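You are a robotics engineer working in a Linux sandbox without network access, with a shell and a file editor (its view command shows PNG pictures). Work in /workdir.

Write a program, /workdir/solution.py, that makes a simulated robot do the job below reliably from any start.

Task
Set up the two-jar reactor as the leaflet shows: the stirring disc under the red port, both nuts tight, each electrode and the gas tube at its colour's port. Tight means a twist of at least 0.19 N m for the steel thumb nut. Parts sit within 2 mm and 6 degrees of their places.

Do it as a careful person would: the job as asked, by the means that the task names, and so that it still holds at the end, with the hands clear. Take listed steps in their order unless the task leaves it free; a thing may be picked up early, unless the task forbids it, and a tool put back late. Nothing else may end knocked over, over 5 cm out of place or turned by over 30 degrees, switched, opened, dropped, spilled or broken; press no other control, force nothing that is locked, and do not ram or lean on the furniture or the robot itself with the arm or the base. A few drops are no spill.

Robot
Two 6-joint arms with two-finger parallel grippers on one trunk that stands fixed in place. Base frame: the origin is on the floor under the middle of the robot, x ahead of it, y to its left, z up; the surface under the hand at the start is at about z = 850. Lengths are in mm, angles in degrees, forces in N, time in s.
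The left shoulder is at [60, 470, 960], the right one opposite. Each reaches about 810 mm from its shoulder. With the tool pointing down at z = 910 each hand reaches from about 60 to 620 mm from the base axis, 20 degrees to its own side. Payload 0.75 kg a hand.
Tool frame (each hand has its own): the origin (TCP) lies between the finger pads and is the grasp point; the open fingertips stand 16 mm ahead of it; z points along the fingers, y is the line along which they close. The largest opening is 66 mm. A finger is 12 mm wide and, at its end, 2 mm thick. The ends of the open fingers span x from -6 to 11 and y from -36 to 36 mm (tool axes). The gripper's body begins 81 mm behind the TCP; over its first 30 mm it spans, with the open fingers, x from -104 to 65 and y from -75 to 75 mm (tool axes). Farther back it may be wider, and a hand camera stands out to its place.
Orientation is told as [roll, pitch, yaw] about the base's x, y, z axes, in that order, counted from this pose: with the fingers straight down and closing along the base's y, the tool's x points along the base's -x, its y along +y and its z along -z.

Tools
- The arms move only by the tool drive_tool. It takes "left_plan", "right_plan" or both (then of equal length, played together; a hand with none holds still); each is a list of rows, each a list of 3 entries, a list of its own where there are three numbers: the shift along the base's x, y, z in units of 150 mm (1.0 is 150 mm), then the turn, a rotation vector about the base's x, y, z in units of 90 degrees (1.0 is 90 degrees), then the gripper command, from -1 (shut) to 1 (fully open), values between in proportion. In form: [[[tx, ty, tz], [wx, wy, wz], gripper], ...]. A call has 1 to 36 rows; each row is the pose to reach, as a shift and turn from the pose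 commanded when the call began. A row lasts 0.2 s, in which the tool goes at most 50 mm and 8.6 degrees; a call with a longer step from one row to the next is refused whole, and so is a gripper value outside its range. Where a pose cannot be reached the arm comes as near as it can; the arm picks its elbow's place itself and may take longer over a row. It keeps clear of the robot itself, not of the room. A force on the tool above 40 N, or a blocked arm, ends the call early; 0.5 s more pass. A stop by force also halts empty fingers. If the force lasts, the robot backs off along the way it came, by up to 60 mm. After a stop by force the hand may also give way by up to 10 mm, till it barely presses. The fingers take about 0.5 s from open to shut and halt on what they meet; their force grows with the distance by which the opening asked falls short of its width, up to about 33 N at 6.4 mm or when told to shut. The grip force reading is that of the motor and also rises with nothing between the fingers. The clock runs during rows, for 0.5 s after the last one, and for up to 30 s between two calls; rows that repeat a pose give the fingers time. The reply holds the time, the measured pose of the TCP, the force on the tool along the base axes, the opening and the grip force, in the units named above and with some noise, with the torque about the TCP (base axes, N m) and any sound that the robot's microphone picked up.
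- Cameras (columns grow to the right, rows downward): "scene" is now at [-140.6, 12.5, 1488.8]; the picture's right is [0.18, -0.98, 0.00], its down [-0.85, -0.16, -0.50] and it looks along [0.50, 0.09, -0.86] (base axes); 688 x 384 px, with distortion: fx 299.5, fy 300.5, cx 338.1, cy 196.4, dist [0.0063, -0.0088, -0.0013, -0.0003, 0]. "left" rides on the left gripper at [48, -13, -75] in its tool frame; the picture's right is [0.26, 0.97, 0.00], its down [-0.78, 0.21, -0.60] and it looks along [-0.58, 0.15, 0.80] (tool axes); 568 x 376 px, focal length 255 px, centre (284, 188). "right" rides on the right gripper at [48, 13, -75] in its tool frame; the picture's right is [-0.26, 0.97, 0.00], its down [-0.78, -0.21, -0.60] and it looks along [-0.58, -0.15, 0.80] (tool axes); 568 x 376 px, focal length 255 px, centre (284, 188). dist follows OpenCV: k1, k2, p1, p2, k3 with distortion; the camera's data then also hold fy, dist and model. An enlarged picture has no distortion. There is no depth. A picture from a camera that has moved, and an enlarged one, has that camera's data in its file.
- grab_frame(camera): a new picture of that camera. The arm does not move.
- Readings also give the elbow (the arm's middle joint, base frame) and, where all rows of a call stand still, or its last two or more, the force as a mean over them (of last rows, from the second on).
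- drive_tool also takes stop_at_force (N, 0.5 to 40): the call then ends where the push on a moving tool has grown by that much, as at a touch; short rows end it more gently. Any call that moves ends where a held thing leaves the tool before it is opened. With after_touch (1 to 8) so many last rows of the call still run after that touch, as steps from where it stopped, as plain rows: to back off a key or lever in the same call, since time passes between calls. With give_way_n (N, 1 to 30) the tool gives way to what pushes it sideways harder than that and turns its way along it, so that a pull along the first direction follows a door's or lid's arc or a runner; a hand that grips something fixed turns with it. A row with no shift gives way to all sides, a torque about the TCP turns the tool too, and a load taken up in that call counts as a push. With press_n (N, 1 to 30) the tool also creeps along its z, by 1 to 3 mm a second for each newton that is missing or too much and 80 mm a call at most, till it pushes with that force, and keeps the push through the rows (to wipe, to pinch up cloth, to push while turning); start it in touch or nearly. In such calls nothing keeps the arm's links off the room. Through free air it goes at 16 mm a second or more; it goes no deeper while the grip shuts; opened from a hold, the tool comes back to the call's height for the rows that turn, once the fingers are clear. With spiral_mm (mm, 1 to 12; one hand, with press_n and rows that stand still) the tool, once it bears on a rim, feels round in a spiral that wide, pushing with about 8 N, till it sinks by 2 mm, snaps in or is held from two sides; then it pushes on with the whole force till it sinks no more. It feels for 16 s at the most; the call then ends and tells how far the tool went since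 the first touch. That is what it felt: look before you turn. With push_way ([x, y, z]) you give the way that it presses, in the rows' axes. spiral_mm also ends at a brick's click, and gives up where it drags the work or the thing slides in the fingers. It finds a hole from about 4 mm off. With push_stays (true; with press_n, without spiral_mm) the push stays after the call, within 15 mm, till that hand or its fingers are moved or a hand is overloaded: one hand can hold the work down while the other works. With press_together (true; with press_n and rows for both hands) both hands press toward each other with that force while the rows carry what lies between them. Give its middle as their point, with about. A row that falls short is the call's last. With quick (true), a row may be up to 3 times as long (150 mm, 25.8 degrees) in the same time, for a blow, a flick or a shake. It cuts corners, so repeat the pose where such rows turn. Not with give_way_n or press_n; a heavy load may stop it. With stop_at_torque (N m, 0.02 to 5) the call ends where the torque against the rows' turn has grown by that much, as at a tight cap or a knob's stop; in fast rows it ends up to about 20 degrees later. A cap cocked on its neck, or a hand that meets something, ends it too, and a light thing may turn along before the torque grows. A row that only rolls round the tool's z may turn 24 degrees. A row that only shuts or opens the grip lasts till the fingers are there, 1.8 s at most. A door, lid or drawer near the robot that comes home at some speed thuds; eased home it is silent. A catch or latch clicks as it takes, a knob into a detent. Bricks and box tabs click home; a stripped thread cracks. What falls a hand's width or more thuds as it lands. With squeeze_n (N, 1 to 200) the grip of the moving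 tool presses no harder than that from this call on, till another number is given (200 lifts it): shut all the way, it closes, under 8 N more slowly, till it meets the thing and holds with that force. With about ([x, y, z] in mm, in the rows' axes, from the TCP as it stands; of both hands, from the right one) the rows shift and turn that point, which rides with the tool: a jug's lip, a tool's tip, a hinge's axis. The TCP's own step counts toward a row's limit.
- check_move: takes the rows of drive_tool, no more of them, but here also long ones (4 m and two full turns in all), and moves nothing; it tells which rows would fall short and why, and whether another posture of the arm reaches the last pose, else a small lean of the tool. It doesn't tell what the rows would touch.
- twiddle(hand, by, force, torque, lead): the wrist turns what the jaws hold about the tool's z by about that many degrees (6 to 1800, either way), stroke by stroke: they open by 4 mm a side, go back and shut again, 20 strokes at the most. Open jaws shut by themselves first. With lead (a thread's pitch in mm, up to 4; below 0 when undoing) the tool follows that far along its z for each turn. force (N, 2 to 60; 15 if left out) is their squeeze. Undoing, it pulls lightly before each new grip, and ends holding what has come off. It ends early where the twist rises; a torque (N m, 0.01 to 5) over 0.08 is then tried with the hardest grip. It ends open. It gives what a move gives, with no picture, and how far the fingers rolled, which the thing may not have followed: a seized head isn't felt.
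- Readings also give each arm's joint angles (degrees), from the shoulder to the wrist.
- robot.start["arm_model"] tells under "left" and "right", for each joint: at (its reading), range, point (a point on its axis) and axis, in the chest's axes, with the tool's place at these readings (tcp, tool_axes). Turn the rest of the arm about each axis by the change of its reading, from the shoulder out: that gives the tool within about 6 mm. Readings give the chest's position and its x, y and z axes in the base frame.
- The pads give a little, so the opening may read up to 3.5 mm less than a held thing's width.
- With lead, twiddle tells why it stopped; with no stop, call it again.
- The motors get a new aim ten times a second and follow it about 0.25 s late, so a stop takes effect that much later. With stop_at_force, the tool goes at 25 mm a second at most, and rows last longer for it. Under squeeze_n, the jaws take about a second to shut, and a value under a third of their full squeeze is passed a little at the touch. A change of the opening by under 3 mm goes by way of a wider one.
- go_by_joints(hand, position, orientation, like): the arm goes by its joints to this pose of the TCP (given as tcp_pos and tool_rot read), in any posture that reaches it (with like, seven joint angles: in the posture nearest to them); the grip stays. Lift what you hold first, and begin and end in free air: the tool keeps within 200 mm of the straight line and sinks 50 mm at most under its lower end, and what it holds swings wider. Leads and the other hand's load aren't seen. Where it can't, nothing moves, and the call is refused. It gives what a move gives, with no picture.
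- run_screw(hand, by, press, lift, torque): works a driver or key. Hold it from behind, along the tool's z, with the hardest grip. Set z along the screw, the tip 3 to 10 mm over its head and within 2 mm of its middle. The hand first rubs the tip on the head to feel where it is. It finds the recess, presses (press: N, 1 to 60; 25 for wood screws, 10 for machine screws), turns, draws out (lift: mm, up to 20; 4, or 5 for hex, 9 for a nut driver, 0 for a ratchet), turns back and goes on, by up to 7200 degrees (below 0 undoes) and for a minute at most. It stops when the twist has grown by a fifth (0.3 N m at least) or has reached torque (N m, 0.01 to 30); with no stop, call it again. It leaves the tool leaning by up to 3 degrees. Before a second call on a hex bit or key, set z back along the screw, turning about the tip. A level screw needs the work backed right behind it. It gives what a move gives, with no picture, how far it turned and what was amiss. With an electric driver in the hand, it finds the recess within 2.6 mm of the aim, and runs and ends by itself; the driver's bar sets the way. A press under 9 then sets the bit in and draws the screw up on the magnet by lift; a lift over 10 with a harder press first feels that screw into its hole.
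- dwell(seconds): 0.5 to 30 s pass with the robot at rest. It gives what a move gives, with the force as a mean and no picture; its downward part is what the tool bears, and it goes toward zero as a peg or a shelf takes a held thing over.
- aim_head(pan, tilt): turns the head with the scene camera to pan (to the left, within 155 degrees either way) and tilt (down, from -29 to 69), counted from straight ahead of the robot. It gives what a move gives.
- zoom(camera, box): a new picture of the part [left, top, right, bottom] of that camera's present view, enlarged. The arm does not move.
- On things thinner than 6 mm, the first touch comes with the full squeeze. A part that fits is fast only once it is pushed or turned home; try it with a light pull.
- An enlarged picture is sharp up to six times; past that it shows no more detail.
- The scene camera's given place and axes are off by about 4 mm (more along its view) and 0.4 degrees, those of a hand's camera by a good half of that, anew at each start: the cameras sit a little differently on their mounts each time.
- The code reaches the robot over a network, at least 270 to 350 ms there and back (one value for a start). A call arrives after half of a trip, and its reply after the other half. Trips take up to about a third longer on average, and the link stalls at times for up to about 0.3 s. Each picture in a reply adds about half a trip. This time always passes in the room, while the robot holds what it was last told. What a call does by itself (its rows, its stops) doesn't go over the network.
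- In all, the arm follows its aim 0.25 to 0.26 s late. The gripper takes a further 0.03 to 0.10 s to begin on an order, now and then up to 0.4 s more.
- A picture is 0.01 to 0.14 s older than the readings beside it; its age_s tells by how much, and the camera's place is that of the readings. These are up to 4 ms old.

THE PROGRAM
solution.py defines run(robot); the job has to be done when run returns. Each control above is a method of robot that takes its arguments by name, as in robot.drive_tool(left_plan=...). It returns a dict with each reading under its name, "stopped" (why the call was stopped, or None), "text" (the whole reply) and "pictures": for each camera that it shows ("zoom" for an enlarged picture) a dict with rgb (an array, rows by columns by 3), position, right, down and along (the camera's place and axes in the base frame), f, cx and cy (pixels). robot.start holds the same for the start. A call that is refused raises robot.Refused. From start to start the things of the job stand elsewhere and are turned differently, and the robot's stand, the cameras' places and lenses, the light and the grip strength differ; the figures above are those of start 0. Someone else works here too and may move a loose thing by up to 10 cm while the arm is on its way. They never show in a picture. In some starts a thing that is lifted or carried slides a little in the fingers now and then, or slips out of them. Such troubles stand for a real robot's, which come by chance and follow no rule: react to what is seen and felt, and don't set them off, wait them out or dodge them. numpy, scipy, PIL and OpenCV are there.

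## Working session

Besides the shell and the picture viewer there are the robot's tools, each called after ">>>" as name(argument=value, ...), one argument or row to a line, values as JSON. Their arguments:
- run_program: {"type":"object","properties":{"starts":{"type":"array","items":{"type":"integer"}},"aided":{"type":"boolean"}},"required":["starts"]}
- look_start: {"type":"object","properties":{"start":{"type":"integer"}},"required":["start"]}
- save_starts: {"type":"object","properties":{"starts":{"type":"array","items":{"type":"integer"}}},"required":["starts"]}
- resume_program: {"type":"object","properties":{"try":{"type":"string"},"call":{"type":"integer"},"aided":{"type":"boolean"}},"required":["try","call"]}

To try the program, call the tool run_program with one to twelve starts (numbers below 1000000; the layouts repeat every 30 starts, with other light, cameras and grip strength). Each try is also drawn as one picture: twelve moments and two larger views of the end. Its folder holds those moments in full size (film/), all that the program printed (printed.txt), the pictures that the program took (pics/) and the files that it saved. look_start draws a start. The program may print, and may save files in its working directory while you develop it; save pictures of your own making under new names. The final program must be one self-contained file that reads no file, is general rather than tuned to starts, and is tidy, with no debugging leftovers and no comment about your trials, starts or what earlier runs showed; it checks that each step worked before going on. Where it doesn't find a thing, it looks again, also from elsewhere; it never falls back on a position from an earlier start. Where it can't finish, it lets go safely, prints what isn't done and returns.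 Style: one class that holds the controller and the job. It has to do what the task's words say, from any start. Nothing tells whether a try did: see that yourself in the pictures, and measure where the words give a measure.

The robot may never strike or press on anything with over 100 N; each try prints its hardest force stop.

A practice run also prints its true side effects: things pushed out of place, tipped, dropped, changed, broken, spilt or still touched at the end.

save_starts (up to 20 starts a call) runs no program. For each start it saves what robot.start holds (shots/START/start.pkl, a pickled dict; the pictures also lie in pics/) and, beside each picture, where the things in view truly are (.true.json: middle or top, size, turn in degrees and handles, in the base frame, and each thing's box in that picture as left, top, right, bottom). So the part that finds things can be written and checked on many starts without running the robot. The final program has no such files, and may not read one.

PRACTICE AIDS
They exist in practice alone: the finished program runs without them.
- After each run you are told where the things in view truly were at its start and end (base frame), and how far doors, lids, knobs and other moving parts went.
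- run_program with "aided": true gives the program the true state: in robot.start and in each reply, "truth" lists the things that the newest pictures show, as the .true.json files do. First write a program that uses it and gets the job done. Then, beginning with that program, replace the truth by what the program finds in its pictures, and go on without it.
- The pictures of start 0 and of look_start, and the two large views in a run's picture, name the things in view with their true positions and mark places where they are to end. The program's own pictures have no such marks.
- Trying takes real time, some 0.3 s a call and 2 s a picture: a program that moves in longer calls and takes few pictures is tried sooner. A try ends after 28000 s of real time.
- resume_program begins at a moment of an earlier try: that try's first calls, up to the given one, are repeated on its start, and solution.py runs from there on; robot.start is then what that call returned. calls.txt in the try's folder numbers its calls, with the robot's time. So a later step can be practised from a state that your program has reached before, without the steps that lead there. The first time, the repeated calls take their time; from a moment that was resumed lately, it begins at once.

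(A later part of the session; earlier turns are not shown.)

```bash
cd /workdir; wc -l src/*.py; cat src/a_geometry.py | sed -n 60,400p; cat src/b_things.py
```

```text
   367 src/a_geometry.py
   256 src/b_things.py
   350 src/c_vision.py
   486 src/d_robot.py
   672 src/e_handling.py
  2131 total

def nudged(pose, step):
    """The pose after a shift and a turn about its own origin, both in the outer axes."""
    T = shift(*(pose[:3, 3] + step[:3]))
    T[:3, :3] = cv2.Rodrigues(np.array(step[3:], float))[0] @ pose[:3, :3]
    return T


def carry(pose, points):
    return points @ pose[..., :3, :3].swapaxes(-1, -2) + pose[..., None, :3, 3]


def point(pose, x=0., y=0., z=0.):
    return pose[..., :3, :] @ [x, y, z, 1.]


def unit(v):
    return v / (norm(v, axis=-1, keepdims=True) + 1e-12)


def lean(pose):
    """Degrees between the pose's z and the vertical."""
    return np.arccos(np.clip(pose[..., 2, 2], -1, 1)) / DEG


def grid(xs, ys, step, height=0.):
    x, y = np.meshgrid(np.arange(*xs, step), np.arange(*ys, step))
    return np.c_[x.ravel(), y.ravel(), np.full(x.size, height)]


def spread(shifts, degrees):
    """Covariance of a pose from its standard deviations."""
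    return np.diag(np.r_[np.broadcast_to(shifts, 3), np.broadcast_to(degrees, 3) * DEG] ** 2)


def turned_spread(cov, pose):
    """A covariance told in the axes of pose, in the outer axes."""
    R = np.kron(np.eye(2), pose[:3, :3])
    return R @ cov @ R.T


# ---------------------------------------------------------------- solids

def tube(radius, low, high, bore=0., x=0., y=0.):
    return Record(kind='tube', a=np.array([x, y, low], float), b=np.array([x, y, high], float),
                  radius=radius, bore=bore, skins={})


def rod(a, b, radius):
    """A cylinder whose ends show no edge."""
    return Record(kind='rod', a=np.array(a, float), b=np.array(b, float), radius=radius, bore=0.,
                  skins={})


def ring(radius, z, x=0., y=0.):
    """A circle on a level face: a hole's rim or a colour mark."""
    return Record(kind='ring', a=np.array([x, y, z], float), radius=radius)


def block(low, high, corner=0.):
    return Record(kind='block', a=np.array(low, float), b=np.array(high, float), corner=corner,
                  normals=np.r_[np.eye(3), -np.eye(3)], bounds=np.r_[high, np.negative(low)],
                  skins={})


def wedge(faces):
    """A convex solid given by rows (normal, bound); it only hides what lies behind it."""
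    faces = np.array(faces, float)
    return Record(kind='wedge', normals=faces[:, :3], bounds=faces[:, 3])


def wire(a, b):
    return Record(kind='wire', a=np.array(a, float), b=np.array(b, float))


def body(name, solids, pose=None):
    return Record(name=name, solids=solids, pose=np.eye(4) if pose is None else pose)


def without(bodies, *some):
    return [b for b in bodies if not any(b is one for one in some)]


def outline(solids, eye):
    """Points and tangents of the edges and silhouettes of solids, as seen from eye."""
    points, tangents = [], []

    def circle(centre, radius):
        turns = compass(int(11 * radius ** .5))
        points.append(centre + radius * turns[:, :3, X])
        tangents.append(turns[:, :3, Y])

    def line(a, b, trim=0.):
        length = norm(b - a)
        if length > 2 * trim + 1:
            count = int(3 * length ** .5)
            along = trim + (length - 2 * trim) * (np.arange(count)[:, None] + .5) / count
            points.append(a + along * (b - a) / length)
            tangents.append(np.tile((b - a) / length, (count, 1)))

    for s in solids:
        if s.kind == 'ring':
            circle(s.a, s.radius)
        elif s.kind == 'wire':
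            line(s.a, s.b)
        elif s.kind == 'block':
            for k in range(3):
                for first in (s.a, s.b):
                    for second in (s.a, s.b):
                        ends = np.array([s.a, s.b])
                        ends[:, k - 1], ends[:, k - 2] = first[k - 1], second[k - 2]
                        line(*ends, s.corner)
        elif s.kind in ('tube', 'rod'):
            if s.kind == 'tube':
                for radius in filter(None, (s.radius, s.bore)):
                    circle(s.a, radius)
                    circle(s.b, radius)
            axis = unit(s.b - s.a)
            side = eye - s.a - (eye - s.a) @ axis * axis
            c = s.radius / (norm(side) + 1e-9)
            if c < 1:
                across = np.cross(axis, unit(side)) * (1 - c * c) ** .5
                for offset in (c * unit(side) + across, c * unit(side) - across):
                    line(s.a + s.radius * offset, s.b + s.radius * offset)
    return np.vstack(points), np.vstack(tangents)


def hidden(bodies, eye, points):
    """Which points some body hides from eye."""
    covered = np.zeros(len(points), bool)
    for b in bodies:
        back = inv(b.pose)
        start = point(back, *eye)
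        rays = carry(back, points) - start
        length = norm(rays, axis=1)
        rays /= length[:, None]
        for s in b.solids:
            if s.kind in ('block', 'wedge'):
                slope = rays @ s.normals.T + 1e-9
                cross = (s.bounds - s.normals @ start) / slope
                enter = np.where(slope < 0, cross, 0).max(1)
                leave = np.where(slope > 0, cross, length[:, None]).min(1)
                covered |= np.minimum(leave, length) - np.maximum(enter, 0) > .4
            elif s.kind in ('tube', 'rod'):
                axis = unit(s.b - s.a)
                height, slope = (start - s.a) @ axis, rays @ axis + 1e-9
                ends = np.sort([-height / slope, (norm(s.b - s.a) - height) / slope], axis=0)
                enter, leave = np.maximum(ends[0], 0), np.minimum(ends[1], length)
                side, flat = start - s.a - height * axis, rays - slope[:, None] * axis
                A, B = (flat * flat).sum(1) + 1e-12, flat @ side
                radii = np.array([[s.radius - .05], [s.bore + .05]])
                root = np.sqrt(np.maximum(B * B - A * (side @ side - radii ** 2), 0))
                inside = np.minimum((root - B) / A, leave) - np.maximum((-root - B) / A, enter)
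                covered |= inside[0] - np.maximum(inside[1], 0) > .4
    return covered


def skin(solids, step):
    """Points on the surfaces of solids, about step apart."""
    def spaced(low, high):
        return np.linspace(low, high, int(np.ceil(abs(high - low) / step)) + 1)

    def surface(s):
        if s.kind == 'block':
            lines = list(map(spaced, s.a, s.b))
            faces = [lines[:k] + [[s.a[k], s.b[k]]] + lines[k + 1:] for k in range(3)]
            return [np.stack(np.meshgrid(*face), -1).reshape(-1, 3) for face in faces]
        axis = unit(s.b - s.a)
        u = unit(np.cross(axis, [1, .001, 0]))
        t = np.linspace(0, 2 * np.pi, 4 * max(2, int(1.8 * s.radius / step)), endpoint=False)
        radial = np.cos(t)[:, None] * u + np.sin(t)[:, None] * np.cross(axis, u)
        return ([s.a + h * axis + s.radius * radial for h in spaced(0, norm(s.b - s.a))]
                + [end + r * radial for end in (s.a, s.b) for r in spaced(s.bore, s.radius)])

    solids = [s for s in solids if s.kind in ('block', 'tube', 'rod')]
    for s in solids:
        if step not in s.skins:
            s.skins[step] = np.vstack(surface(s))
    return np.vstack([s.skins[step] for s in solids])


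# ---------------------------------------------------------------- the arm and its hand

SIDES = {'left': 1, 'right': -1}
AXES = (Z, Y, Y, Z, Y, Z)
LINKS = np.array([[0, 0, 0], [59.55, 0, 300], [0, 0, 300], [0, 0, 0], [0, 0, 0], [0, 0, 199.7]])
JOINT_RANGE = np.array([[-120, -95, 23, -160, 14, -165], [120, 64, 170, 160, 120, 165]]) * DEG
FRICTION_LAG = np.array([.17, .6, .33, .12, .12, .12]) * DEG
CREEP_ROWS = 4
EASY_REACH = 580.
LONGEST_ROW = np.array([48, 8.2 * DEG])
DOWN = spin(Y, np.pi)
WIDEST = 66.
FINGER_TIP = 16.
PAD_MIDDLE = 3.7
FINGER_EDGE = 8.6

# An arm's errors: 6 joint offsets, 7 link shifts, the base's and the tool's turn, and a small
# remainder of the pose that holds only near the present posture.
OFFSETS, SHIFTS, BASE_TURN, TOOL_TURN, REMAINDER = (
    slice(0, 6), slice(6, 27), slice(27, 30), slice(30, 33), slice(33, 39))
ERROR_SIZES = np.r_[[3 * DEG] * 6, [10] * 3, [2.5] * 15, [3] * 3, [.4 * DEG] * 3, [.3 * DEG] * 3,
                    [.4] * 3, [.12 * DEG] * 3]


def forward(joints, errors=np.zeros(39)):
    """The tool's pose from the shoulder, and how it changes with each of the errors."""
    shifts = errors[SHIFTS].reshape(7, 3)
    frames = [nudged(np.eye(4), np.r_[shifts[0], errors[BASE_TURN]])]
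    pivots = []
    for axis, angle, link in zip(AXES, joints + errors[OFFSETS], LINKS + shifts[1:]):
        pivots.append((frames[-1][:3, axis], frames[-1][:3, 3]))
        frames.append(frames[-1] @ spin(axis, angle) @ shift(*link))
    tool = frames[-1] @ nudged(np.eye(4), np.r_[0, 0, 0, errors[TOOL_TURN]])
    pivots += [(axis, shifts[0]) for axis in np.eye(3)]
    axes, centres = np.array(pivots).swapaxes(0, 1)
    swings = np.c_[np.cross(axes, tool[:3, 3] - centres), axes].T
    slopes = np.zeros((6, 39))
    slopes[:, OFFSETS], slopes[:, BASE_TURN] = swings[:, :6], swings[:, 6:]
    slopes[:3, SHIFTS] = np.hstack([frame[:3, :3] for frame in frames])
    slopes[3:, TOOL_TURN] = tool[:3, :3]
    slopes[:, REMAINDER] = np.eye(6)
    return nudged(tool, errors[REMAINDER]), slopes


def inverse(tool):
    """Joint angles, elbow up, for tool poses told from the shoulder."""
    upper, fore = norm(LINKS[1]), norm(LINKS[2])
    bend = np.arctan2(LINKS[1, X], LINKS[1, Z])
    wrist = point(tool, z=-LINKS[5, Z])
    span = norm(wrist, axis=-1)
    waist = np.arctan2(wrist[..., Y], wrist[..., X])
    slant = np.arccos(wrist[..., Z] / span)
    spare = (upper ** 2 - fore ** 2) / span
    shoulder = slant - np.arccos(np.clip((span + spare) / (2 * upper), -1, 1)) - bend
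    forearm = slant + np.arccos(np.clip((span - spare) / (2 * fore), -1, 1))
    M = spin(Y, -forearm) @ spin(Z, -waist) @ tool
    return np.stack([waist, shoulder, forearm - shoulder, np.arctan2(M[..., 1, 2], M[..., 0, 2]),
                     lean(M) * DEG, np.arctan2(M[..., 2, 1], -M[..., 2, 0])], -1)


def camera_mount(side):
    axes = np.array([[.256, .9667, 0], [-.7756, .2054, -.5968], [-.577, .1527, .8024]])
    if side < 0:
        axes *= [[-1, 1, -1], [1, -1, 1], [1, -1, 1]]
    return framed(axes.T, (47.6, -12.66 * side, -74.8))


def finger_edges(opening):
    """The sharp edges of the fingertips, in the tool frame."""
    wires = []
    for s in (-1, 1):
        front = np.array([8.56, s * (opening / 2 - .11), 16.])
        back = np.array([-1.17, s * (opening / 2 - .11), 16.1])
        outer = front + [0, s * 2.19, 0]
        inner_way, outer_way = np.array([-.361, s * .1, -1]), np.array([.202, s * .428, -1])
        wires += [wire(front - [1.5, 0, 0], back + [1.5, 0, 0]),
                  wire(back + 2 * inner_way, back + 55 * inner_way),
                  wire(outer + 2 * outer_way, outer + 28 * outer_way)]
    return wires


def finger_covers(opening):
    """Convex covers of the fingers, a little too large."""
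    return [wedge([[0, 0, 1, 16.6], [0, 0, -1, 85], [-1, 0, .37, 7.8], [1, 0, .29, 13.9],
                   [0, -s, -.08, -opening / 2 - .7], [0, s, .47, opening / 2 + 10.4]])
            for s in (-1, 1)]


HAND_BODY = skin([block((-18, -75, -105), (18, 75, -81)), block((-33, -38, -140), (25, 38, -81)),
                  block((45, -23, -92), (65, 23, -70)), block((-104, -21, -135), (-50, 21, -86)),
                  rod((0, 0, -140), (0, 0, -235), 36)], 12)


def hand_points(opening):
    """Points on the hand in the tool frame, and the room that each of them likes to have."""
    points = []
    for back in (0, 3, 6, 9, 12, 15, 18, 21, 25, 32, 40, 50, 62, 75, 88):
        low, high = -1.2 - .37 * min(back, 60), 8.6 + .22 * back + .15 * max(back - 32, 0)
        thick = min(2.2 + .45 * back, 26)
        points += [(x, s * (opening / 2 + y), FINGER_TIP - back) for s in (-1, 1)
                   for x in np.linspace(low, min(high, 28), 5) for y in (.1 * back, thick)]
    points = np.r_[points, HAND_BODY]
    return points, np.interp(points[:, Z], [-80, FINGER_TIP], [13, 4])


def fingertips(opening):
    points = hand_points(opening)[0]
    return points[points[:, Z] == FINGER_TIP]


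def straight(start, goal):
    """The straight way between two poses, as a function from 0 to 1."""
    step = gap(goal, start)
    return lambda t: nudged(start, t * step)


def stepped(way, pace, least=1):
    """Poses along a way, one for each row, that start and stop gently."""
    marks = [way(t) for t in np.linspace(0, 1, 9)]
    steps = np.array([gap(b, a) for a, b in zip(marks, marks[1:])])
    rows = 8 * max(norm(steps[:, :3], axis=1).max() / pace,
                   norm(steps[:, 3:], axis=1).max() / (6 * DEG))
    if rows < .02 and not least:
        return []
    speeds = np.r_[.4, np.ones(int(rows)), .4] if rows > 1 else np.ones(1)
    speeds = np.r_[.4, speeds[1:-1], 1, .4] if speeds.sum() < rows else speeds
    return [way(t) for t in np.cumsum(speeds) / speeds.sum()]


# ---------------------------------------------------------------- the things of the job

MAT_HEIGHT = 856.
TABLE = -6.
WALL_Y, BACK_ROW_X = 630., 345.
MAT = block((-87.5, -390, TABLE), (127.7, 390, 0), 12)
HOLDER_HOLES = [(102, y) for y in (-50, 0, 50)]
HOLDER_TOP, RACK_TOP = 12., 77.2
BOARD = [MAT, block((88, -70, 0), (116, 70, HOLDER_TOP), 3),
         *[ring(5.8, HOLDER_TOP, *at) for at in HOLDER_HOLES],
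         block((19.7, -386, 70), (110, -144, RACK_TOP), 1)]
RACK_SHADE = [wedge([[1, 0, 0, 110], [-1, 0, 0, -21], [0, 1, 0, -144], [0, -1, 0, 386],
                     [0, 0, 1, 70], [0, 0, -1, 0]])]
LEAFLET = [block((-1, -131, 0), (1, 291, 315))]
LEAFLET_POSE = shift(135) @ spin(Y, 32 * DEG)

WELL_Y, POST_Y, FLOOR, WELL_TOP, POST_TOP, STUD_TOP = 52., 98., 14., 26., 92., 113.4
STAND = [block((-37.4, -109.8, 2), (37.4, 109.8, FLOOR - .8), 1)] + [
    solid for s in (-1, 1) for solid in (
        tube(33.85, FLOOR - .6, WELL_TOP - .3, 28.8, y=s * WELL_Y),
        tube(5, FLOOR - .6, 87.3, y=s * POST_Y), tube(10.9, 87.3, POST_TOP, y=s * POST_Y),
        tube(2.7, POST_TOP, STUD_TOP - .7, y=s * POST_Y))]

PORTS = {'red': (-14, 59), 'green': (14, 59), 'yellow': (-14, -59), 'blue': (14, -59)}
ELECTRODES = ('green', 'red', 'yellow')
SHAFTS = {'green': 72, 'red': 72, 'blue': 70, 'yellow': 72}
LEG_Y, LID_TOP = 39., 10.
LID = [block((-28, -110, 0), (28, 110, LID_TOP), 7)]
LID += [ring(r, LID_TOP, 0, s * y) for s in (-1, 1) for r, y in ((3.5, POST_Y), (4.5, LEG_Y))]
LID += [ring(r, LID_TOP, *at) for at in PORTS.values() for r in (5.7, 11.4)]
LID_FACE = grid((-26, 27), (-108, 109), 2, LID_TOP)

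ELECTRODE = [tube(3, 0, 72), tube(7, 72, 90), tube(1, 90, 102)]
BRIDGE = [rod((0, -26, 113), (0, 26, 113), 4)] + [
    solid for s in (-1, 1) for solid in (
        tube(4, 0, 62, y=s * LEG_Y), tube(7, 62, 68, y=s * LEG_Y),
        rod((0, s * LEG_Y, 68), (0, s * LEG_Y, 100), 4))]
JAR_BORE = 25.
SHAPES = {
    'jar': [tube(28, .5, 70), ring(JAR_BORE, 70)],
    'disc': [tube(9.9, 3.8, 6.3)],
    'collar': [rod((0, 0, 0), (0, 0, 7.2), 24.5), tube(29, 7.2, 15, 21)],
    'lid': LID,
    'nut': [rod((0, 0, 0), (0, 0, 4.5), 6), tube(12.65, 4.5, 13), ring(3.3, 13)],
    'bushing': [tube(5.3, 0, 9), tube(8, 9, 18), ring(3.2, 18)],
    'red': ELECTRODE, 'green': ELECTRODE, 'yellow': ELECTRODE,
    'blue': [tube(3, 0, 61), tube(5.2, 61, 70), tube(8, 70, 90), tube(2, 90, 104)],
    'bridge': BRIDGE,
}

# How each part is gripped: its width there, how low on it the fingertips may reach, how far
# behind the tips its middle lies, and how far the tool may lean from the part's axis.
GRIPS = {name: Record(width=w, floor=f, depth=d, lean=l) for names, (w, f, d, l) in {
    ('jar',): (57, 44, 14, 50), ('disc',): (20, 5.5, 2.5, 50), ('collar',): (58, 8, 4, 50),
    ('lid',): (56, 1.5, 5, 40), ('nut',): (26, 3.5, 5.5, 65), ('bushing',): (16, 10.2, 5, 90),
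    ('red', 'green', 'yellow'): (14, 74, 8, 70), ('blue',): (16, 73, 8, 70),
    ('bridge',): (8, 105, 8, 70)}.items() for name in names}
LONG_PARTS, SMALL_PARTS, ON_STUDS = ('lid', 'bridge'), ('nut', 'bushing'), ('lid', 'nut')


def looks(mark, hint, match, colour=None, reach=3, lying=None, expected=.42):
    """How a part is known: a point of it that has to show within reach of a colour, the shares of
    its outline that have to lie on edges from afar, from near and where it is expected, and how
    high that point is when the part lies on its side.
    """
    return Record(mark=np.array(mark, float), hint=hint, match=match, colour=colour, reach=reach,
                  lying=lying, expected=expected)


LOOKS = {
    'lid': looks((*PORTS['red'], LID_TOP), .4, .6, 'red', 8),
    **{colour: looks((0, 0, 84), .05, .45, colour, lying=7) for colour in PORTS},
    'bridge': looks((0, 0, 113), .05, .4, 'straw', lying=5, expected=.4),
    'collar': looks((0, 0, 15), .3, .5, 'orange', 25),
    'jar': looks((0, 0, 35), .25, .45, lying=28),
    'nut': looks((0, 0, 13), .45, .65, lying=12.7, expected=.36),
    'disc': looks((0, 0, 7), .45, .52, 'white'),
    'bushing': looks((0, 0, 12), .25, .58, 'black', 4, lying=8),
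}

# Ranges of hue, saturation and value.
COLOURS = {
    'red': [((170, 110, 40), (180, 255, 255)), ((0, 110, 40), (6, 255, 255))],
    'orange': [((4, 130, 60), (17, 255, 255))], 'yellow': [((16, 130, 60), (32, 255, 255))],
    'straw': [((16, 50, 60), (34, 190, 255))], 'green': [((55, 90, 30), (90, 255, 255))],
    'blue': [((104, 130, 40), (122, 255, 255))], 'white': [((0, 0, 90), (180, 70, 255))],
    'black': [((0, 0, 0), (180, 255, 75))],
}
RACK_SLOTS = [(95, y) for y in (-175, -235, -295, -355)]
SLOTS = {**{colour: [(*at, 7 if colour == 'blue' else 5) for at in RACK_SLOTS] for colour in PORTS},
         'bridge': [(37, -265, 15)], 'bushing': [(*at, 3) for at in HOLDER_HOLES]}
LOOK_ALIKES = {'nut': 'disc', 'disc': 'nut'}

HOVER = 14.                                 # height of a held part over the opening it goes into
HARDEST_PUSH = 10.                          # N, on a part that is being seated
SECOND_MOUTH = {'jar': 8., 'blue': 9.}      # heights over the seat at which a part may catch again
RACK_SHELF = 29.5                           # the same in the rack
LID_CLEAR_X = -64.                          # where the lid is clear of the rack
AWKWARD = 25.                               # cost of a grasp above which a better one is sought
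FLAT_MATCH = 33                             # outline points that a flat disc shows in its jar
ATTEMPTS, ROCKINGS = 5, 3
NUT_DROP, NUT_OPENING, PITCH = 6.3, 44., 1.

# Twists as read, in N m: they leave a margin over 0.19 for the wrist's friction and for noise.
LEAST_TWIST, WANTED_TWIST = .245, .28

# The offsets at which a part is set down, one after the other, till it finds its opening.
PECKS = [(0, 0)] * 2 + [*point(compass(6)[[0, 3, 1, 5, 2, 4]], 1.4)[:, :2],
                        *point(compass(8)[[0, 1, 7, 4, 2, 6, 3, 5]], 2.7)[:, :2]]

# Places on the mat at which a part may be set down, if they are free.
SPARE_SPOTS = [(-64, y) for y in range(-120, 121, 40)] + [
    (x, y) for x in (-60, 0, 60) for y in (180, 250, 320)]


def place(name, seat, depth, tilt=90):
    """A step of the leaflet: a part, its pose on the stand, how far it sinks into it, and the
    tool's tilt up to which the hand's camera sees enough of the part.
    """
    return Record(name=name, seat=seat, depth=depth, tilt=tilt, cost=0, rocked=False, part=None)


LID_SEAT = shift(z=POST_TOP)
STEPS = [
    *[place('jar', shift(0, s * WELL_Y, FLOOR), WELL_TOP - FLOOR) for s in (-1, 1)],
    place('disc', shift(0, WELL_Y, FLOOR + 4), 66),
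    *[place('collar', shift(0, s * WELL_Y, POST_TOP - 15), 7) for s in (-1, 1)],
    place('lid', LID_SEAT, STUD_TOP - POST_TOP),
    *[place('nut', LID_SEAT @ shift(0, s * POST_Y, LID_TOP + NUT_DROP),
            STUD_TOP - POST_TOP - LID_TOP - NUT_DROP) for s in (1, -1)],
    *[place('bushing', LID_SEAT @ shift(*PORTS[colour], LID_TOP - 9), 9) for colour in ELECTRODES],
    *[place(colour, LID_SEAT @ shift(*PORTS[colour], LID_TOP + 9 * (colour != 'blue') - depth),
            depth, 30 if colour in ELECTRODES else 90) for colour, depth in SHAFTS.items()],
    place('bridge', LID_SEAT @ shift(z=LID_TOP - 62), 62)]


def mouth_marks(name):
    """Points round the openings that a part goes into, from the middle between them."""
    apart = {'lid': POST_Y, 'bridge': LEG_Y}.get(name, 0)
    radius = 29 if name in ('jar', 'disc', 'collar') else 9
    circle = point(compass(8), radius)
    return np.r_[circle + [0, apart, 0], circle - [0, apart, 0]]


def part(name, pose):
    return body(name, SHAPES[name], pose)


def extent(thing):
    """Points on a thing, in the work frame."""
    return carry(thing.pose, skin(thing.solids, 8))


def middle(thing):
    points = extent(thing)
    return (points.min(0) + points.max(0)) / 2


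def top_of(thing):
    """A point in the middle of a thing, a little under its top."""
    return np.r_[middle(thing)[:2], extent(thing)[:, Z].max() - 8]


def stands_in_hole(thing):
    return thing.name in (*PORTS, 'bridge') and lean(thing.pose) < 45


def rise(thing):
    """How far a thing has to be lifted to be free of what it stands in."""
    foot = thing.pose[Z, 3]
    rim = RACK_TOP if foot < 20 else POST_TOP + LID_TOP + 9
    return rim + 10 - foot if stands_in_hole(thing) else 30


def overhang(thing, tool):
    """How far the tool has to rise for its fingertips to be level with the thing's top."""
    tips = carry(tool, hand_points(GRIPS[thing.name].width)[0])[:, Z].min()
    return max(extent(thing)[:, Z].max() - tips, 0)


def fits(name, opening):
    """Whether fingers that were told to shut and read this opening hold such a part."""
    return GRIPS[name].width - 5 < opening < GRIPS[name].width + 2.5


def grasp(name, floor, tilt, sway):
    """The tool's pose on a part, with the fingertips down to floor: the line along which they
    close slopes by sway, and the tool leans about that line by tilt.
    """
    depth = min(GRIPS[name].depth, 4.5) if abs(tilt) > 58 * DEG else GRIPS[name].depth
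    height = floor + depth * np.cos(tilt) + 4.9 * abs(np.sin(tilt))
    across = spin(Z, np.pi / 2 * (name in LONG_PARTS))
    return (shift(z=height) @ across @ spin(X, sway) @ spin(Y, -tilt) @ DOWN
            @ shift(-1 if name == 'nut' else -PAD_MIDDLE, 0, depth - FINGER_TIP))


def holds(name, tight):
    """The grasps on a part, the most upright first; in a tight spot, by its very top and aslant."""
    g, top = GRIPS[name], skin(SHAPES[name], 8)[:, Z].max()
    options = []
    for sway in range(-24, 25, 4) if tight else (0,):
        floor = top - 4.3 - g.width / 2 * abs(np.sin(sway * DEG)) if tight else g.floor
        options += [Record(pose=turn @ grasp(name, floor, tilt * DEG, sway * DEG), tilt=tilt,
                           sway=sway, cost=(tilt / 15) ** 2 + abs(sway) / 2 + 5 * tight)
                    for tilt in range(-g.lean, g.lean + 1, 5)
                    for turn in compass(2 if name == 'lid' else 1)]
    return sorted(options, key=lambda hold: hold.cost)


# ---------------------------------------------------------------- room to move

CELL, CORNER, CELLS = 1.5, np.array([-450., -780.]), (600, 1040)
MARGINS = np.array([0, 1.5, 3, 4.5, 6, 9, 12, 15, 21])


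def cells_of(points):
    """The height map's cells under points, counted row by row."""
    row, column = (np.clip((points[..., k] - CORNER[k]) / CELL, 0, CELLS[k] - 1).astype(int)
                   for k in (X, Y))
    return row * CELLS[Y] + column


def bare_table():
    """The height map of the table, closed off at the wall and at the gear that stands behind."""
    x, y = (CORNER[k] + CELL * np.indices(CELLS)[k] for k in (X, Y))
    return np.where((y > WALL_Y) | (x > BACK_ROW_X), 600, TABLE).astype(np.float32)


def piled(heights, bodies):
    """A height map with the bodies added."""
    heights = heights.copy()
    for b in bodies:
        points = carry(b.pose, skin(b.solids, 1.2))
        np.maximum.at(heights.ravel(), cells_of(points), points[:, Z].astype(np.float32))
    return heights


def widened(heights):
    """The height map grown sideways by each of the margins."""
    layers = [heights]
    for count, step in enumerate(np.diff(MARGINS / CELL).round().astype(int)):
        form = cv2.MORPH_RECT if count == 1 else cv2.MORPH_ELLIPSE
        layers.append(cv2.dilate(layers[-1], cv2.getStructuringElement(form, (2 * step + 1,) * 2)))
    return [layer.ravel() for layer in layers]


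def clearance(terrain, points, below=0.):
    """How far each point, lowered by below, is from the terrain sideways; -1 inside it."""
    cells, heights = cells_of(points), points[..., Z] - below
    near = terrain[-1][cells] >= heights
    cells, heights = cells[near], heights[near]
    room = np.full(near.shape, MARGINS[-1])
    room[near] = np.r_[-1, MARGINS][sum(layer[cells] < heights for layer in terrain)]
    return room
```

```bash
cd /workdir; cat src/c_vision.py
```

```text
# ---------------------------------------------------------------- fitting outlines to pictures

DIRECTIONS = compass(8)[:, :2, X].astype(np.float32)


def view_of(picture, pose):
    """A picture with its lens, its camera's pose and what hides things in it."""
    return Record(rgb=picture['rgb'], focal=picture['f'], pose=pose, covers=[], maps={},
                  centre=np.array([picture['cx'], picture['cy']]))


def told_pose(picture):
    return framed(np.c_[picture['right'], picture['down'], picture['along']], picture['position'])


def project(view, points):
    axes = view.pose[:3, :3].T
    local = axes @ points.reshape(-1, 3).T - axes @ view.pose[:3, 3:]
    pixels = view.focal * local[:2] / np.maximum(local[2], 1) + view.centre[:, None]
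    return pixels.T.reshape(points.shape[:-1] + (2,))


def in_frame(view, pixels, border=3):
    return ((pixels > border) & (pixels < np.array(view.rgb.shape[1::-1]) - border)).all(-1)


def edge_field(rgb, blur):
    """Squared colour gradient as a vector of twice its angle, so that its sign doesn't count."""
    smooth = cv2.GaussianBlur(np.sqrt(rgb.astype(np.float32) + 8), (0, 0), blur)
    gx, gy = (cv2.Scharr(smooth, cv2.CV_32F, k, 1 - k, scale=1 / 32) for k in (1, 0))
    add = np.ones((1, 3), np.float32)
    return np.dstack([cv2.transform(gx * gx - gy * gy, add), cv2.transform(2 * gx * gy, add)])


def edges(view, blur):
    """The view's edge field in units of its grain."""
    if blur not in view.maps:
        field = edge_field(view.rgb, blur)
        view.maps[blur] = field / (6 * np.median(norm(field[::3, ::3], axis=2)) + 1e-4 / blur ** 2)
    return view.maps[blur]


def softened(field):
    """An edge field in which all clear edges count alike."""
    return field / (np.hypot(field[..., :1], field[..., 1:]) + 2)


def doubled(normals):
    x, y = normals[..., 0], normals[..., 1]
    return np.stack([x * x - y * y, 2 * x * y], -1)


def sample(image, pixels, method=cv2.INTER_LINEAR):
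    pixels = pixels.astype(np.float32)
    return cv2.remap(image, pixels[..., 0], pixels[..., 1], method)


def posed_outline(bodies, eye):
    points, tangents = [], []
    for b in bodies:
        p, t = outline(b.solids, point(inv(b.pose), *eye))
        points.append(carry(b.pose, p))
        tangents.append(t @ b.pose[:3, :3].T)
    return np.vstack(points), np.vstack(tangents)


def contour(view, bodies, others=()):
    """Points and tangents of the bodies' outlines that show in the view."""
    eye = view.pose[:3, 3]
    points, tangents = posed_outline(bodies, eye)
    shown = in_frame(view, project(view, points))
    shown[shown] = ~hidden([*bodies, *others, *view.covers], eye, points[shown])
    return points[shown], tangents[shown]


def pixel_normals(view, points, tangents):
    pixels = project(view, points)
    along = unit(project(view, points + .01 * tangents) - pixels)
    return pixels, along[..., ::-1] * [-1, 1]


def edge_peaks(view, pixels, normals, reach, blur):
    """Offsets and strengths of the edges that cross the normals within reach."""
    steps = np.arange(-reach, reach + .1, .5)
    field = sample(edges(view, blur), pixels[:, None] + steps[:, None] * normals[:, None],
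                   cv2.INTER_CUBIC)
    across = (field * doubled(normals)[:, None]).sum(2)
    before, at, after = across[:, :-2], across[:, 1:-1], across[:, 2:]
    peak = (at > before) & (at >= after) & (at > .75 * norm(field[:, 1:-1], axis=2))
    offset = steps[1:-1] + .25 * (before - after) / np.minimum(before - 2 * at + after, -1e-9)
    at = np.where(peak, at, 0)
    return np.where(peak, offset, 0), at / (at + 1.5) * (1 + .15 * np.log1p(at ** .5))


def edges_within(view, reach):
    """For each of 8 directions, the clearest edge across it within reach pixels."""
    if ('within', reach) not in view.maps:
        field = softened(edges(view, 1.))
        planes = np.maximum(DIRECTIONS @ field.reshape(-1, 2).T, 0).reshape(8, *field.shape[:2])
        form = cv2.getStructuringElement(cv2.MORPH_ELLIPSE, (2 * reach + 1,) * 2)
        planes = np.array([cv2.dilate(plane ** 2, form) for plane in planes])
        planes -= .4 * planes.mean(0)
        planes[:, [0, -1]] = planes[:, :, [0, -1]] = planes.mean()
        view.maps['within', reach] = planes
    return view.maps['within', reach]


def pixel_slopes(view, points, normals, pivot):
    """How far each pixel moves along its normal when the points shift and turn about pivot."""
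    local = (points - view.pose[:3, 3]) @ view.pose[:3, :3]
    ray = np.c_[normals, -(normals * local[:, :2]).sum(1) / local[:, 2]] * view.focal / local[:, 2:]
    ray = ray @ view.pose[:3, :3].T
    return np.c_[ray, np.cross(points - pivot, ray)]


def motion(step, pivot):
    return nudged(shift(*pivot), step) @ shift(*-pivot)


def moved(bodies, T):
    return [body(b.name, b.solids, T @ b.pose) for b in bodies]


def leaders(points, apart, most):
    """The indices of the first few points that keep apart from each other."""
    rest, chosen = np.arange(len(points)), []
    while len(rest) and len(chosen) < most:
        chosen.append(rest[0])
        rest = rest[norm(points[rest] - points[rest[0]], axis=1) > apart]
    return chosen


def rough_steps(view, bodies, pivot, cov, others=()):
    """Searches the view for the bodies as far as cov allows, with ever narrower tolerance."""
    points, tangents = contour(view, bodies, others)
    if len(points) < 8:
        return np.zeros((1, 6))
    dice = np.random.default_rng(0)
    keep = dice.permutation(len(points))[:250]
    points, normals = points[keep], pixel_normals(view, points[keep], tangents[keep])[1]
    direction = (doubled(normals) @ DIRECTIONS.T).argmax(1)
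    root = np.linalg.cholesky(cov)
    slopes = pixel_slopes(view, points, normals, pivot) @ root / len(points) ** .5
    sizes, ways = np.linalg.svd(slopes, full_matrices=False)[1:]
    best, scatter = np.zeros((1, 6)), np.full(6, 1.2)
    for reach in (9, 6, 4, 3, 2, 1):
        if reach > max(sizes[0], 1):
            continue
        volume = np.maximum(2 * scatter * sizes / reach, 1).prod()
        count = int(min(60 * len(best) ** .5 * volume, 5000))
        tries = np.r_[best, np.resize(best, (count, 6)) + scatter * dice.normal(size=(count, 6))]
        steps = tries @ ways @ root.T
        turns = Rotation.from_rotvec(steps[:, 3:]).as_matrix()
        pixels = project(view, (points - pivot) @ turns.swapaxes(1, 2) + steps[:, None, :3] + pivot)
        u, v = (np.clip(pixels[..., k] + .5, 0, view.rgb.shape[1 - k] - 1).astype(int)
                for k in (0, 1))
        score = edges_within(view, reach)[direction, v, u].mean(1) - .002 * (tries ** 2).sum(1)
        tries = tries[np.argsort(-score)]
        best = np.r_[tries[leaders(tries * sizes, 3, 6)], tries[:5 * reach]]
        scatter = np.minimum(.4 * reach / sizes, .6)
    return best[leaders(best * sizes, 3, 5)] @ ways @ root.T


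FINE = ((4, 1.), (2.5, 1.), (1.5, .7))
COARSE = ((5, 1.2),) + FINE


def fit(views, bodies, pivot, cov, others=(), step=np.zeros(6), rounds=FINE):
    """The rigid step about pivot that lays the bodies' outlines on the views' edges.

    cov tells how far off the bodies may be. The result holds the step, its covariance, the share
    of the outline that lies on an edge, and the number of outline points in view.
    """
    prior = inv(cov)
    for reach, blur in rounds:
        T = motion(step, pivot)
        found = []
        for view in views:
            points, tangents = contour(view, moved(bodies, T), others)
            if len(points):
                pixels, normals = pixel_normals(view, points, tangents)
                found.append((view, carry(inv(T), points), pixels, normals,
                              *edge_peaks(view, pixels, normals, reach + 1, blur)))
        for width in reach * np.array([.7, .5, .35]):
            T = motion(step, pivot)
            weight, pull, hits, count = prior.copy(), -prior @ step, 0., 0
            for view, points, pixels, normals, offsets, strengths in found:
                points = carry(T, points)
                misses = offsets - ((project(view, points) - pixels) * normals).sum(1)[:, None]
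                trust = strengths / (1 + (misses / width) ** 2) ** 2
                pick = np.arange(len(points)), trust.argmax(1)
                slopes = pixel_slopes(view, points, normals, pivot + step[:3])
                weighted = slopes.T * trust[pick] / (4 * width) ** 2
                weight += weighted @ slopes
                pull += weighted @ misses[pick]
                near = abs(misses[pick]) < max(1, view.focal / 700)
                hits += np.minimum(strengths[pick], 1) @ near
                count += len(points)
            step = step + np.linalg.solve(weight, pull)
    return Record(step=step, cov=inv(weight), score=hits / max(count, 1), count=count)


def search(views, bodies, pivot, cov, others=()):
    """Like fit, for bodies that may be many pixels off in the first view."""
    options = []
    for step in rough_steps(views[0], bodies, pivot, cov, others):
        options.append(fit(views, bodies, pivot, cov, others, step, COARSE))
        if options[-1].score > .68:
            break
    return max(options, key=lambda found: found.score - .004 * found.step @ inv(cov) @ found.step)


def votes(view, bodies, spots, tile, shades=(), most=60):
    """The share of the bodies' outline that lies on edges when they are shifted to each spot."""
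    if 'soft' not in view.maps:
        view.maps['soft'] = softened(edges(view, 1.))
    shares = np.zeros(len(spots))
    tiles = spots[:, :2] // tile @ [1, 1000]
    for here in (tiles == k for k in np.unique(tiles)):
        centre = spots[here].mean(0)
        eye = view.pose[:3, 3] - centre
        points, tangents = posed_outline(bodies, eye)
        shown = np.flatnonzero(~hidden([*bodies, *shades], eye, points))
        shown = shown[np.linspace(0, len(shown) - 1, min(most, len(shown))).astype(int)]
        normals = doubled(pixel_normals(view, points[shown] + centre, tangents[shown])[1])
        field = sample(view.maps['soft'], project(view, points[shown] + spots[here, None]))
        shares[here] = np.einsum('ijk,jk->i', field, normals) / len(shown)
    return shares


def board_place(view, bodies, shades):
    """Where the work frame's origin lies in the base frame, by a view of the scene camera."""
    spots = np.stack(np.meshgrid(np.arange(150, 620, 5.), np.arange(-300, 400, 5.), MAT_HEIGHT),
                     -1).reshape(-1, 3)
    origin = spots[votes(view, bodies, spots, 120, shades, 500).argmax()]
    T = shift(*origin)
    found = fit([view], moved(bodies, T), origin, spread((5, 5, 3), .4), moved(shades, T))
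    return origin + found.step[:3], found.score


# ---------------------------------------------------------------- finding the loose parts

def past_mat(spots):
    """How far spots lie outside the mat, and the way out across its nearest edge."""
    over = spots @ MAT.normals[[0, 1, 3, 4]].T - MAT.bounds[[0, 1, 3, 4]]
    return over.max(-1), MAT.normals[[0, 1, 3, 4]][over.argmax(-1)]


def free_ground(terrain, step, room):
    """Spots on the mat and on the table around it with that much room about them."""
    spots = grid((-110, 300), (-520, 600), step)
    spots[:, Z] = np.where(past_mat(spots)[0] < 0, 0, TABLE)
    return spots[clearance(terrain, spots * [1, 1, 0] + 2 * UP) >= min(room, MARGINS[-1])]


def in_sight(view, points, things):
    """Which points the view shows from near enough and steeply enough."""
    eye = view.pose[:3, 3]
    distance = norm(eye - points, axis=1)
    shown = (in_frame(view, project(view, points), 8) & (distance < 420)
             & (eye[Z] - points[:, Z] > .55 * distance))
    shown[shown] = ~hidden([*things, *view.covers], eye, points[shown])
    return shown


def near_colour(view, points, colour, reach):
    """Which points show within reach of a patch of that colour."""
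    hsv = cv2.cvtColor(view.rgb, cv2.COLOR_RGB2HSV)
    mask = sum(cv2.inRange(hsv, low, high) for low, high in COLOURS[colour])
    mask = cv2.morphologyEx(mask, cv2.MORPH_OPEN, np.ones((2, 2), np.uint8))
    apart = cv2.distanceTransform((mask == 0).astype(np.uint8), cv2.DIST_L2, 3)
    u, v = np.clip(project(view, points).round().astype(int), 0, np.array(mask.shape[::-1]) - 1).T
    return apart[v, u] < reach * view.focal / norm(points - view.pose[:3, 3], axis=1) + 1


def resting_poses(name, fallen):
    """The ways in which a part may stand or lie with its mark over the origin."""
    look = LOOKS[name]
    headings = compass(18 if name in ('jar', *SMALL_PARTS) else 90)
    if fallen:
        return headings @ shift(z=look.lying) @ spin(Y, np.pi / 2) @ shift(*-look.mark)
    return headings @ shift(*-look.mark[:2]) if name == 'lid' else np.eye(4)[None]


def hints(view, name, spots, poses, things):
    """The places and poses at which the view may show a part, the likeliest first."""
    look = LOOKS[name]
    marks = spots + point(poses[0], *look.mark)
    likely = in_sight(view, marks, [])
    if look.colour:
        likely[likely] = near_colour(view, marks[likely], look.colour, look.reach)
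    spots, marks = spots[likely], marks[likely]
    shares = np.array([votes(view, [part(name, pose)], spots, 80) for pose in poses])
    best = shares.max(0)
    order = np.argsort(-best)[:(best > look.hint).sum()]
    order = order[in_sight(view, marks[order], things)]
    found = []
    for k in order[leaders(spots[order], .7 * GRIPS[name].width, 4)]:
        found.append(part(name, shift(*spots[k]) @ poses[shares[:, k].argmax()]))
        found[-1].share = best[k]
    return found


def leanings(thing):
    """The poses that a thing may have at its place: lying any way round, or leaning off the mat."""
    if thing.name in SMALL_PARTS and lean(thing.pose) > 45:
        centre = shift(*middle(thing))
        return centre @ compass(16) @ inv(centre) @ thing.pose
    foot = skin(thing.solids[:1], 8)[:, X].max()
    spot = thing.pose[:3, 3]
    over, outward = past_mat(spot)
    if thing.name not in ('jar', 'collar', 'disc') or not -8 < over < foot + 3:
        return [thing.pose]
    over = np.clip(over, 0, foot)
    slope = -TABLE / (foot + over)
    tipped = np.r_[0, 0, -slope * over, slope * np.cross(UP, outward)]
    flat = shift(*spot[:2])
    return flat, shift(z=TABLE) @ flat, nudged(flat, tipped)


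def matched(view, thing, others, doubt):
    """The best fit of a resting thing to a close view, no farther off than about doubt."""
    options = []
    for guess in (part(thing.name, pose) for pose in leanings(thing)):
        centre = middle(guess)
        tipped = 2 < lean(guess.pose) < 45
        cov = spread((doubt, doubt, 1.2 if tipped else .6), (5, 5, 2) if tipped else (.6, .6, 6))
        found = search([view], [guess], centre, cov, others)
        found.pose = motion(found.step, centre) @ guess.pose
        options.append(found)
    return max(options, key=lambda found: found.score)


def confirms(name, found):
    """Whether a fit shows that a part is where it is expected."""
    return found.count > 25 and found.score > LOOKS[name].expected


def convincing(view, name, found, others):
    """Whether a fit shows a part where none was known."""
    look = LOOKS[name]
    mark = carry(found.pose, look.mark[None])
    if found.count <= 25 or found.score <= look.match:
        return False
    if look.colour and not near_colour(view, mark, look.colour, look.reach)[0]:
        return False
    return (name not in LOOK_ALIKES
            or matched(view, part(LOOK_ALIKES[name], found.pose), others, 3).score < found.score)
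```

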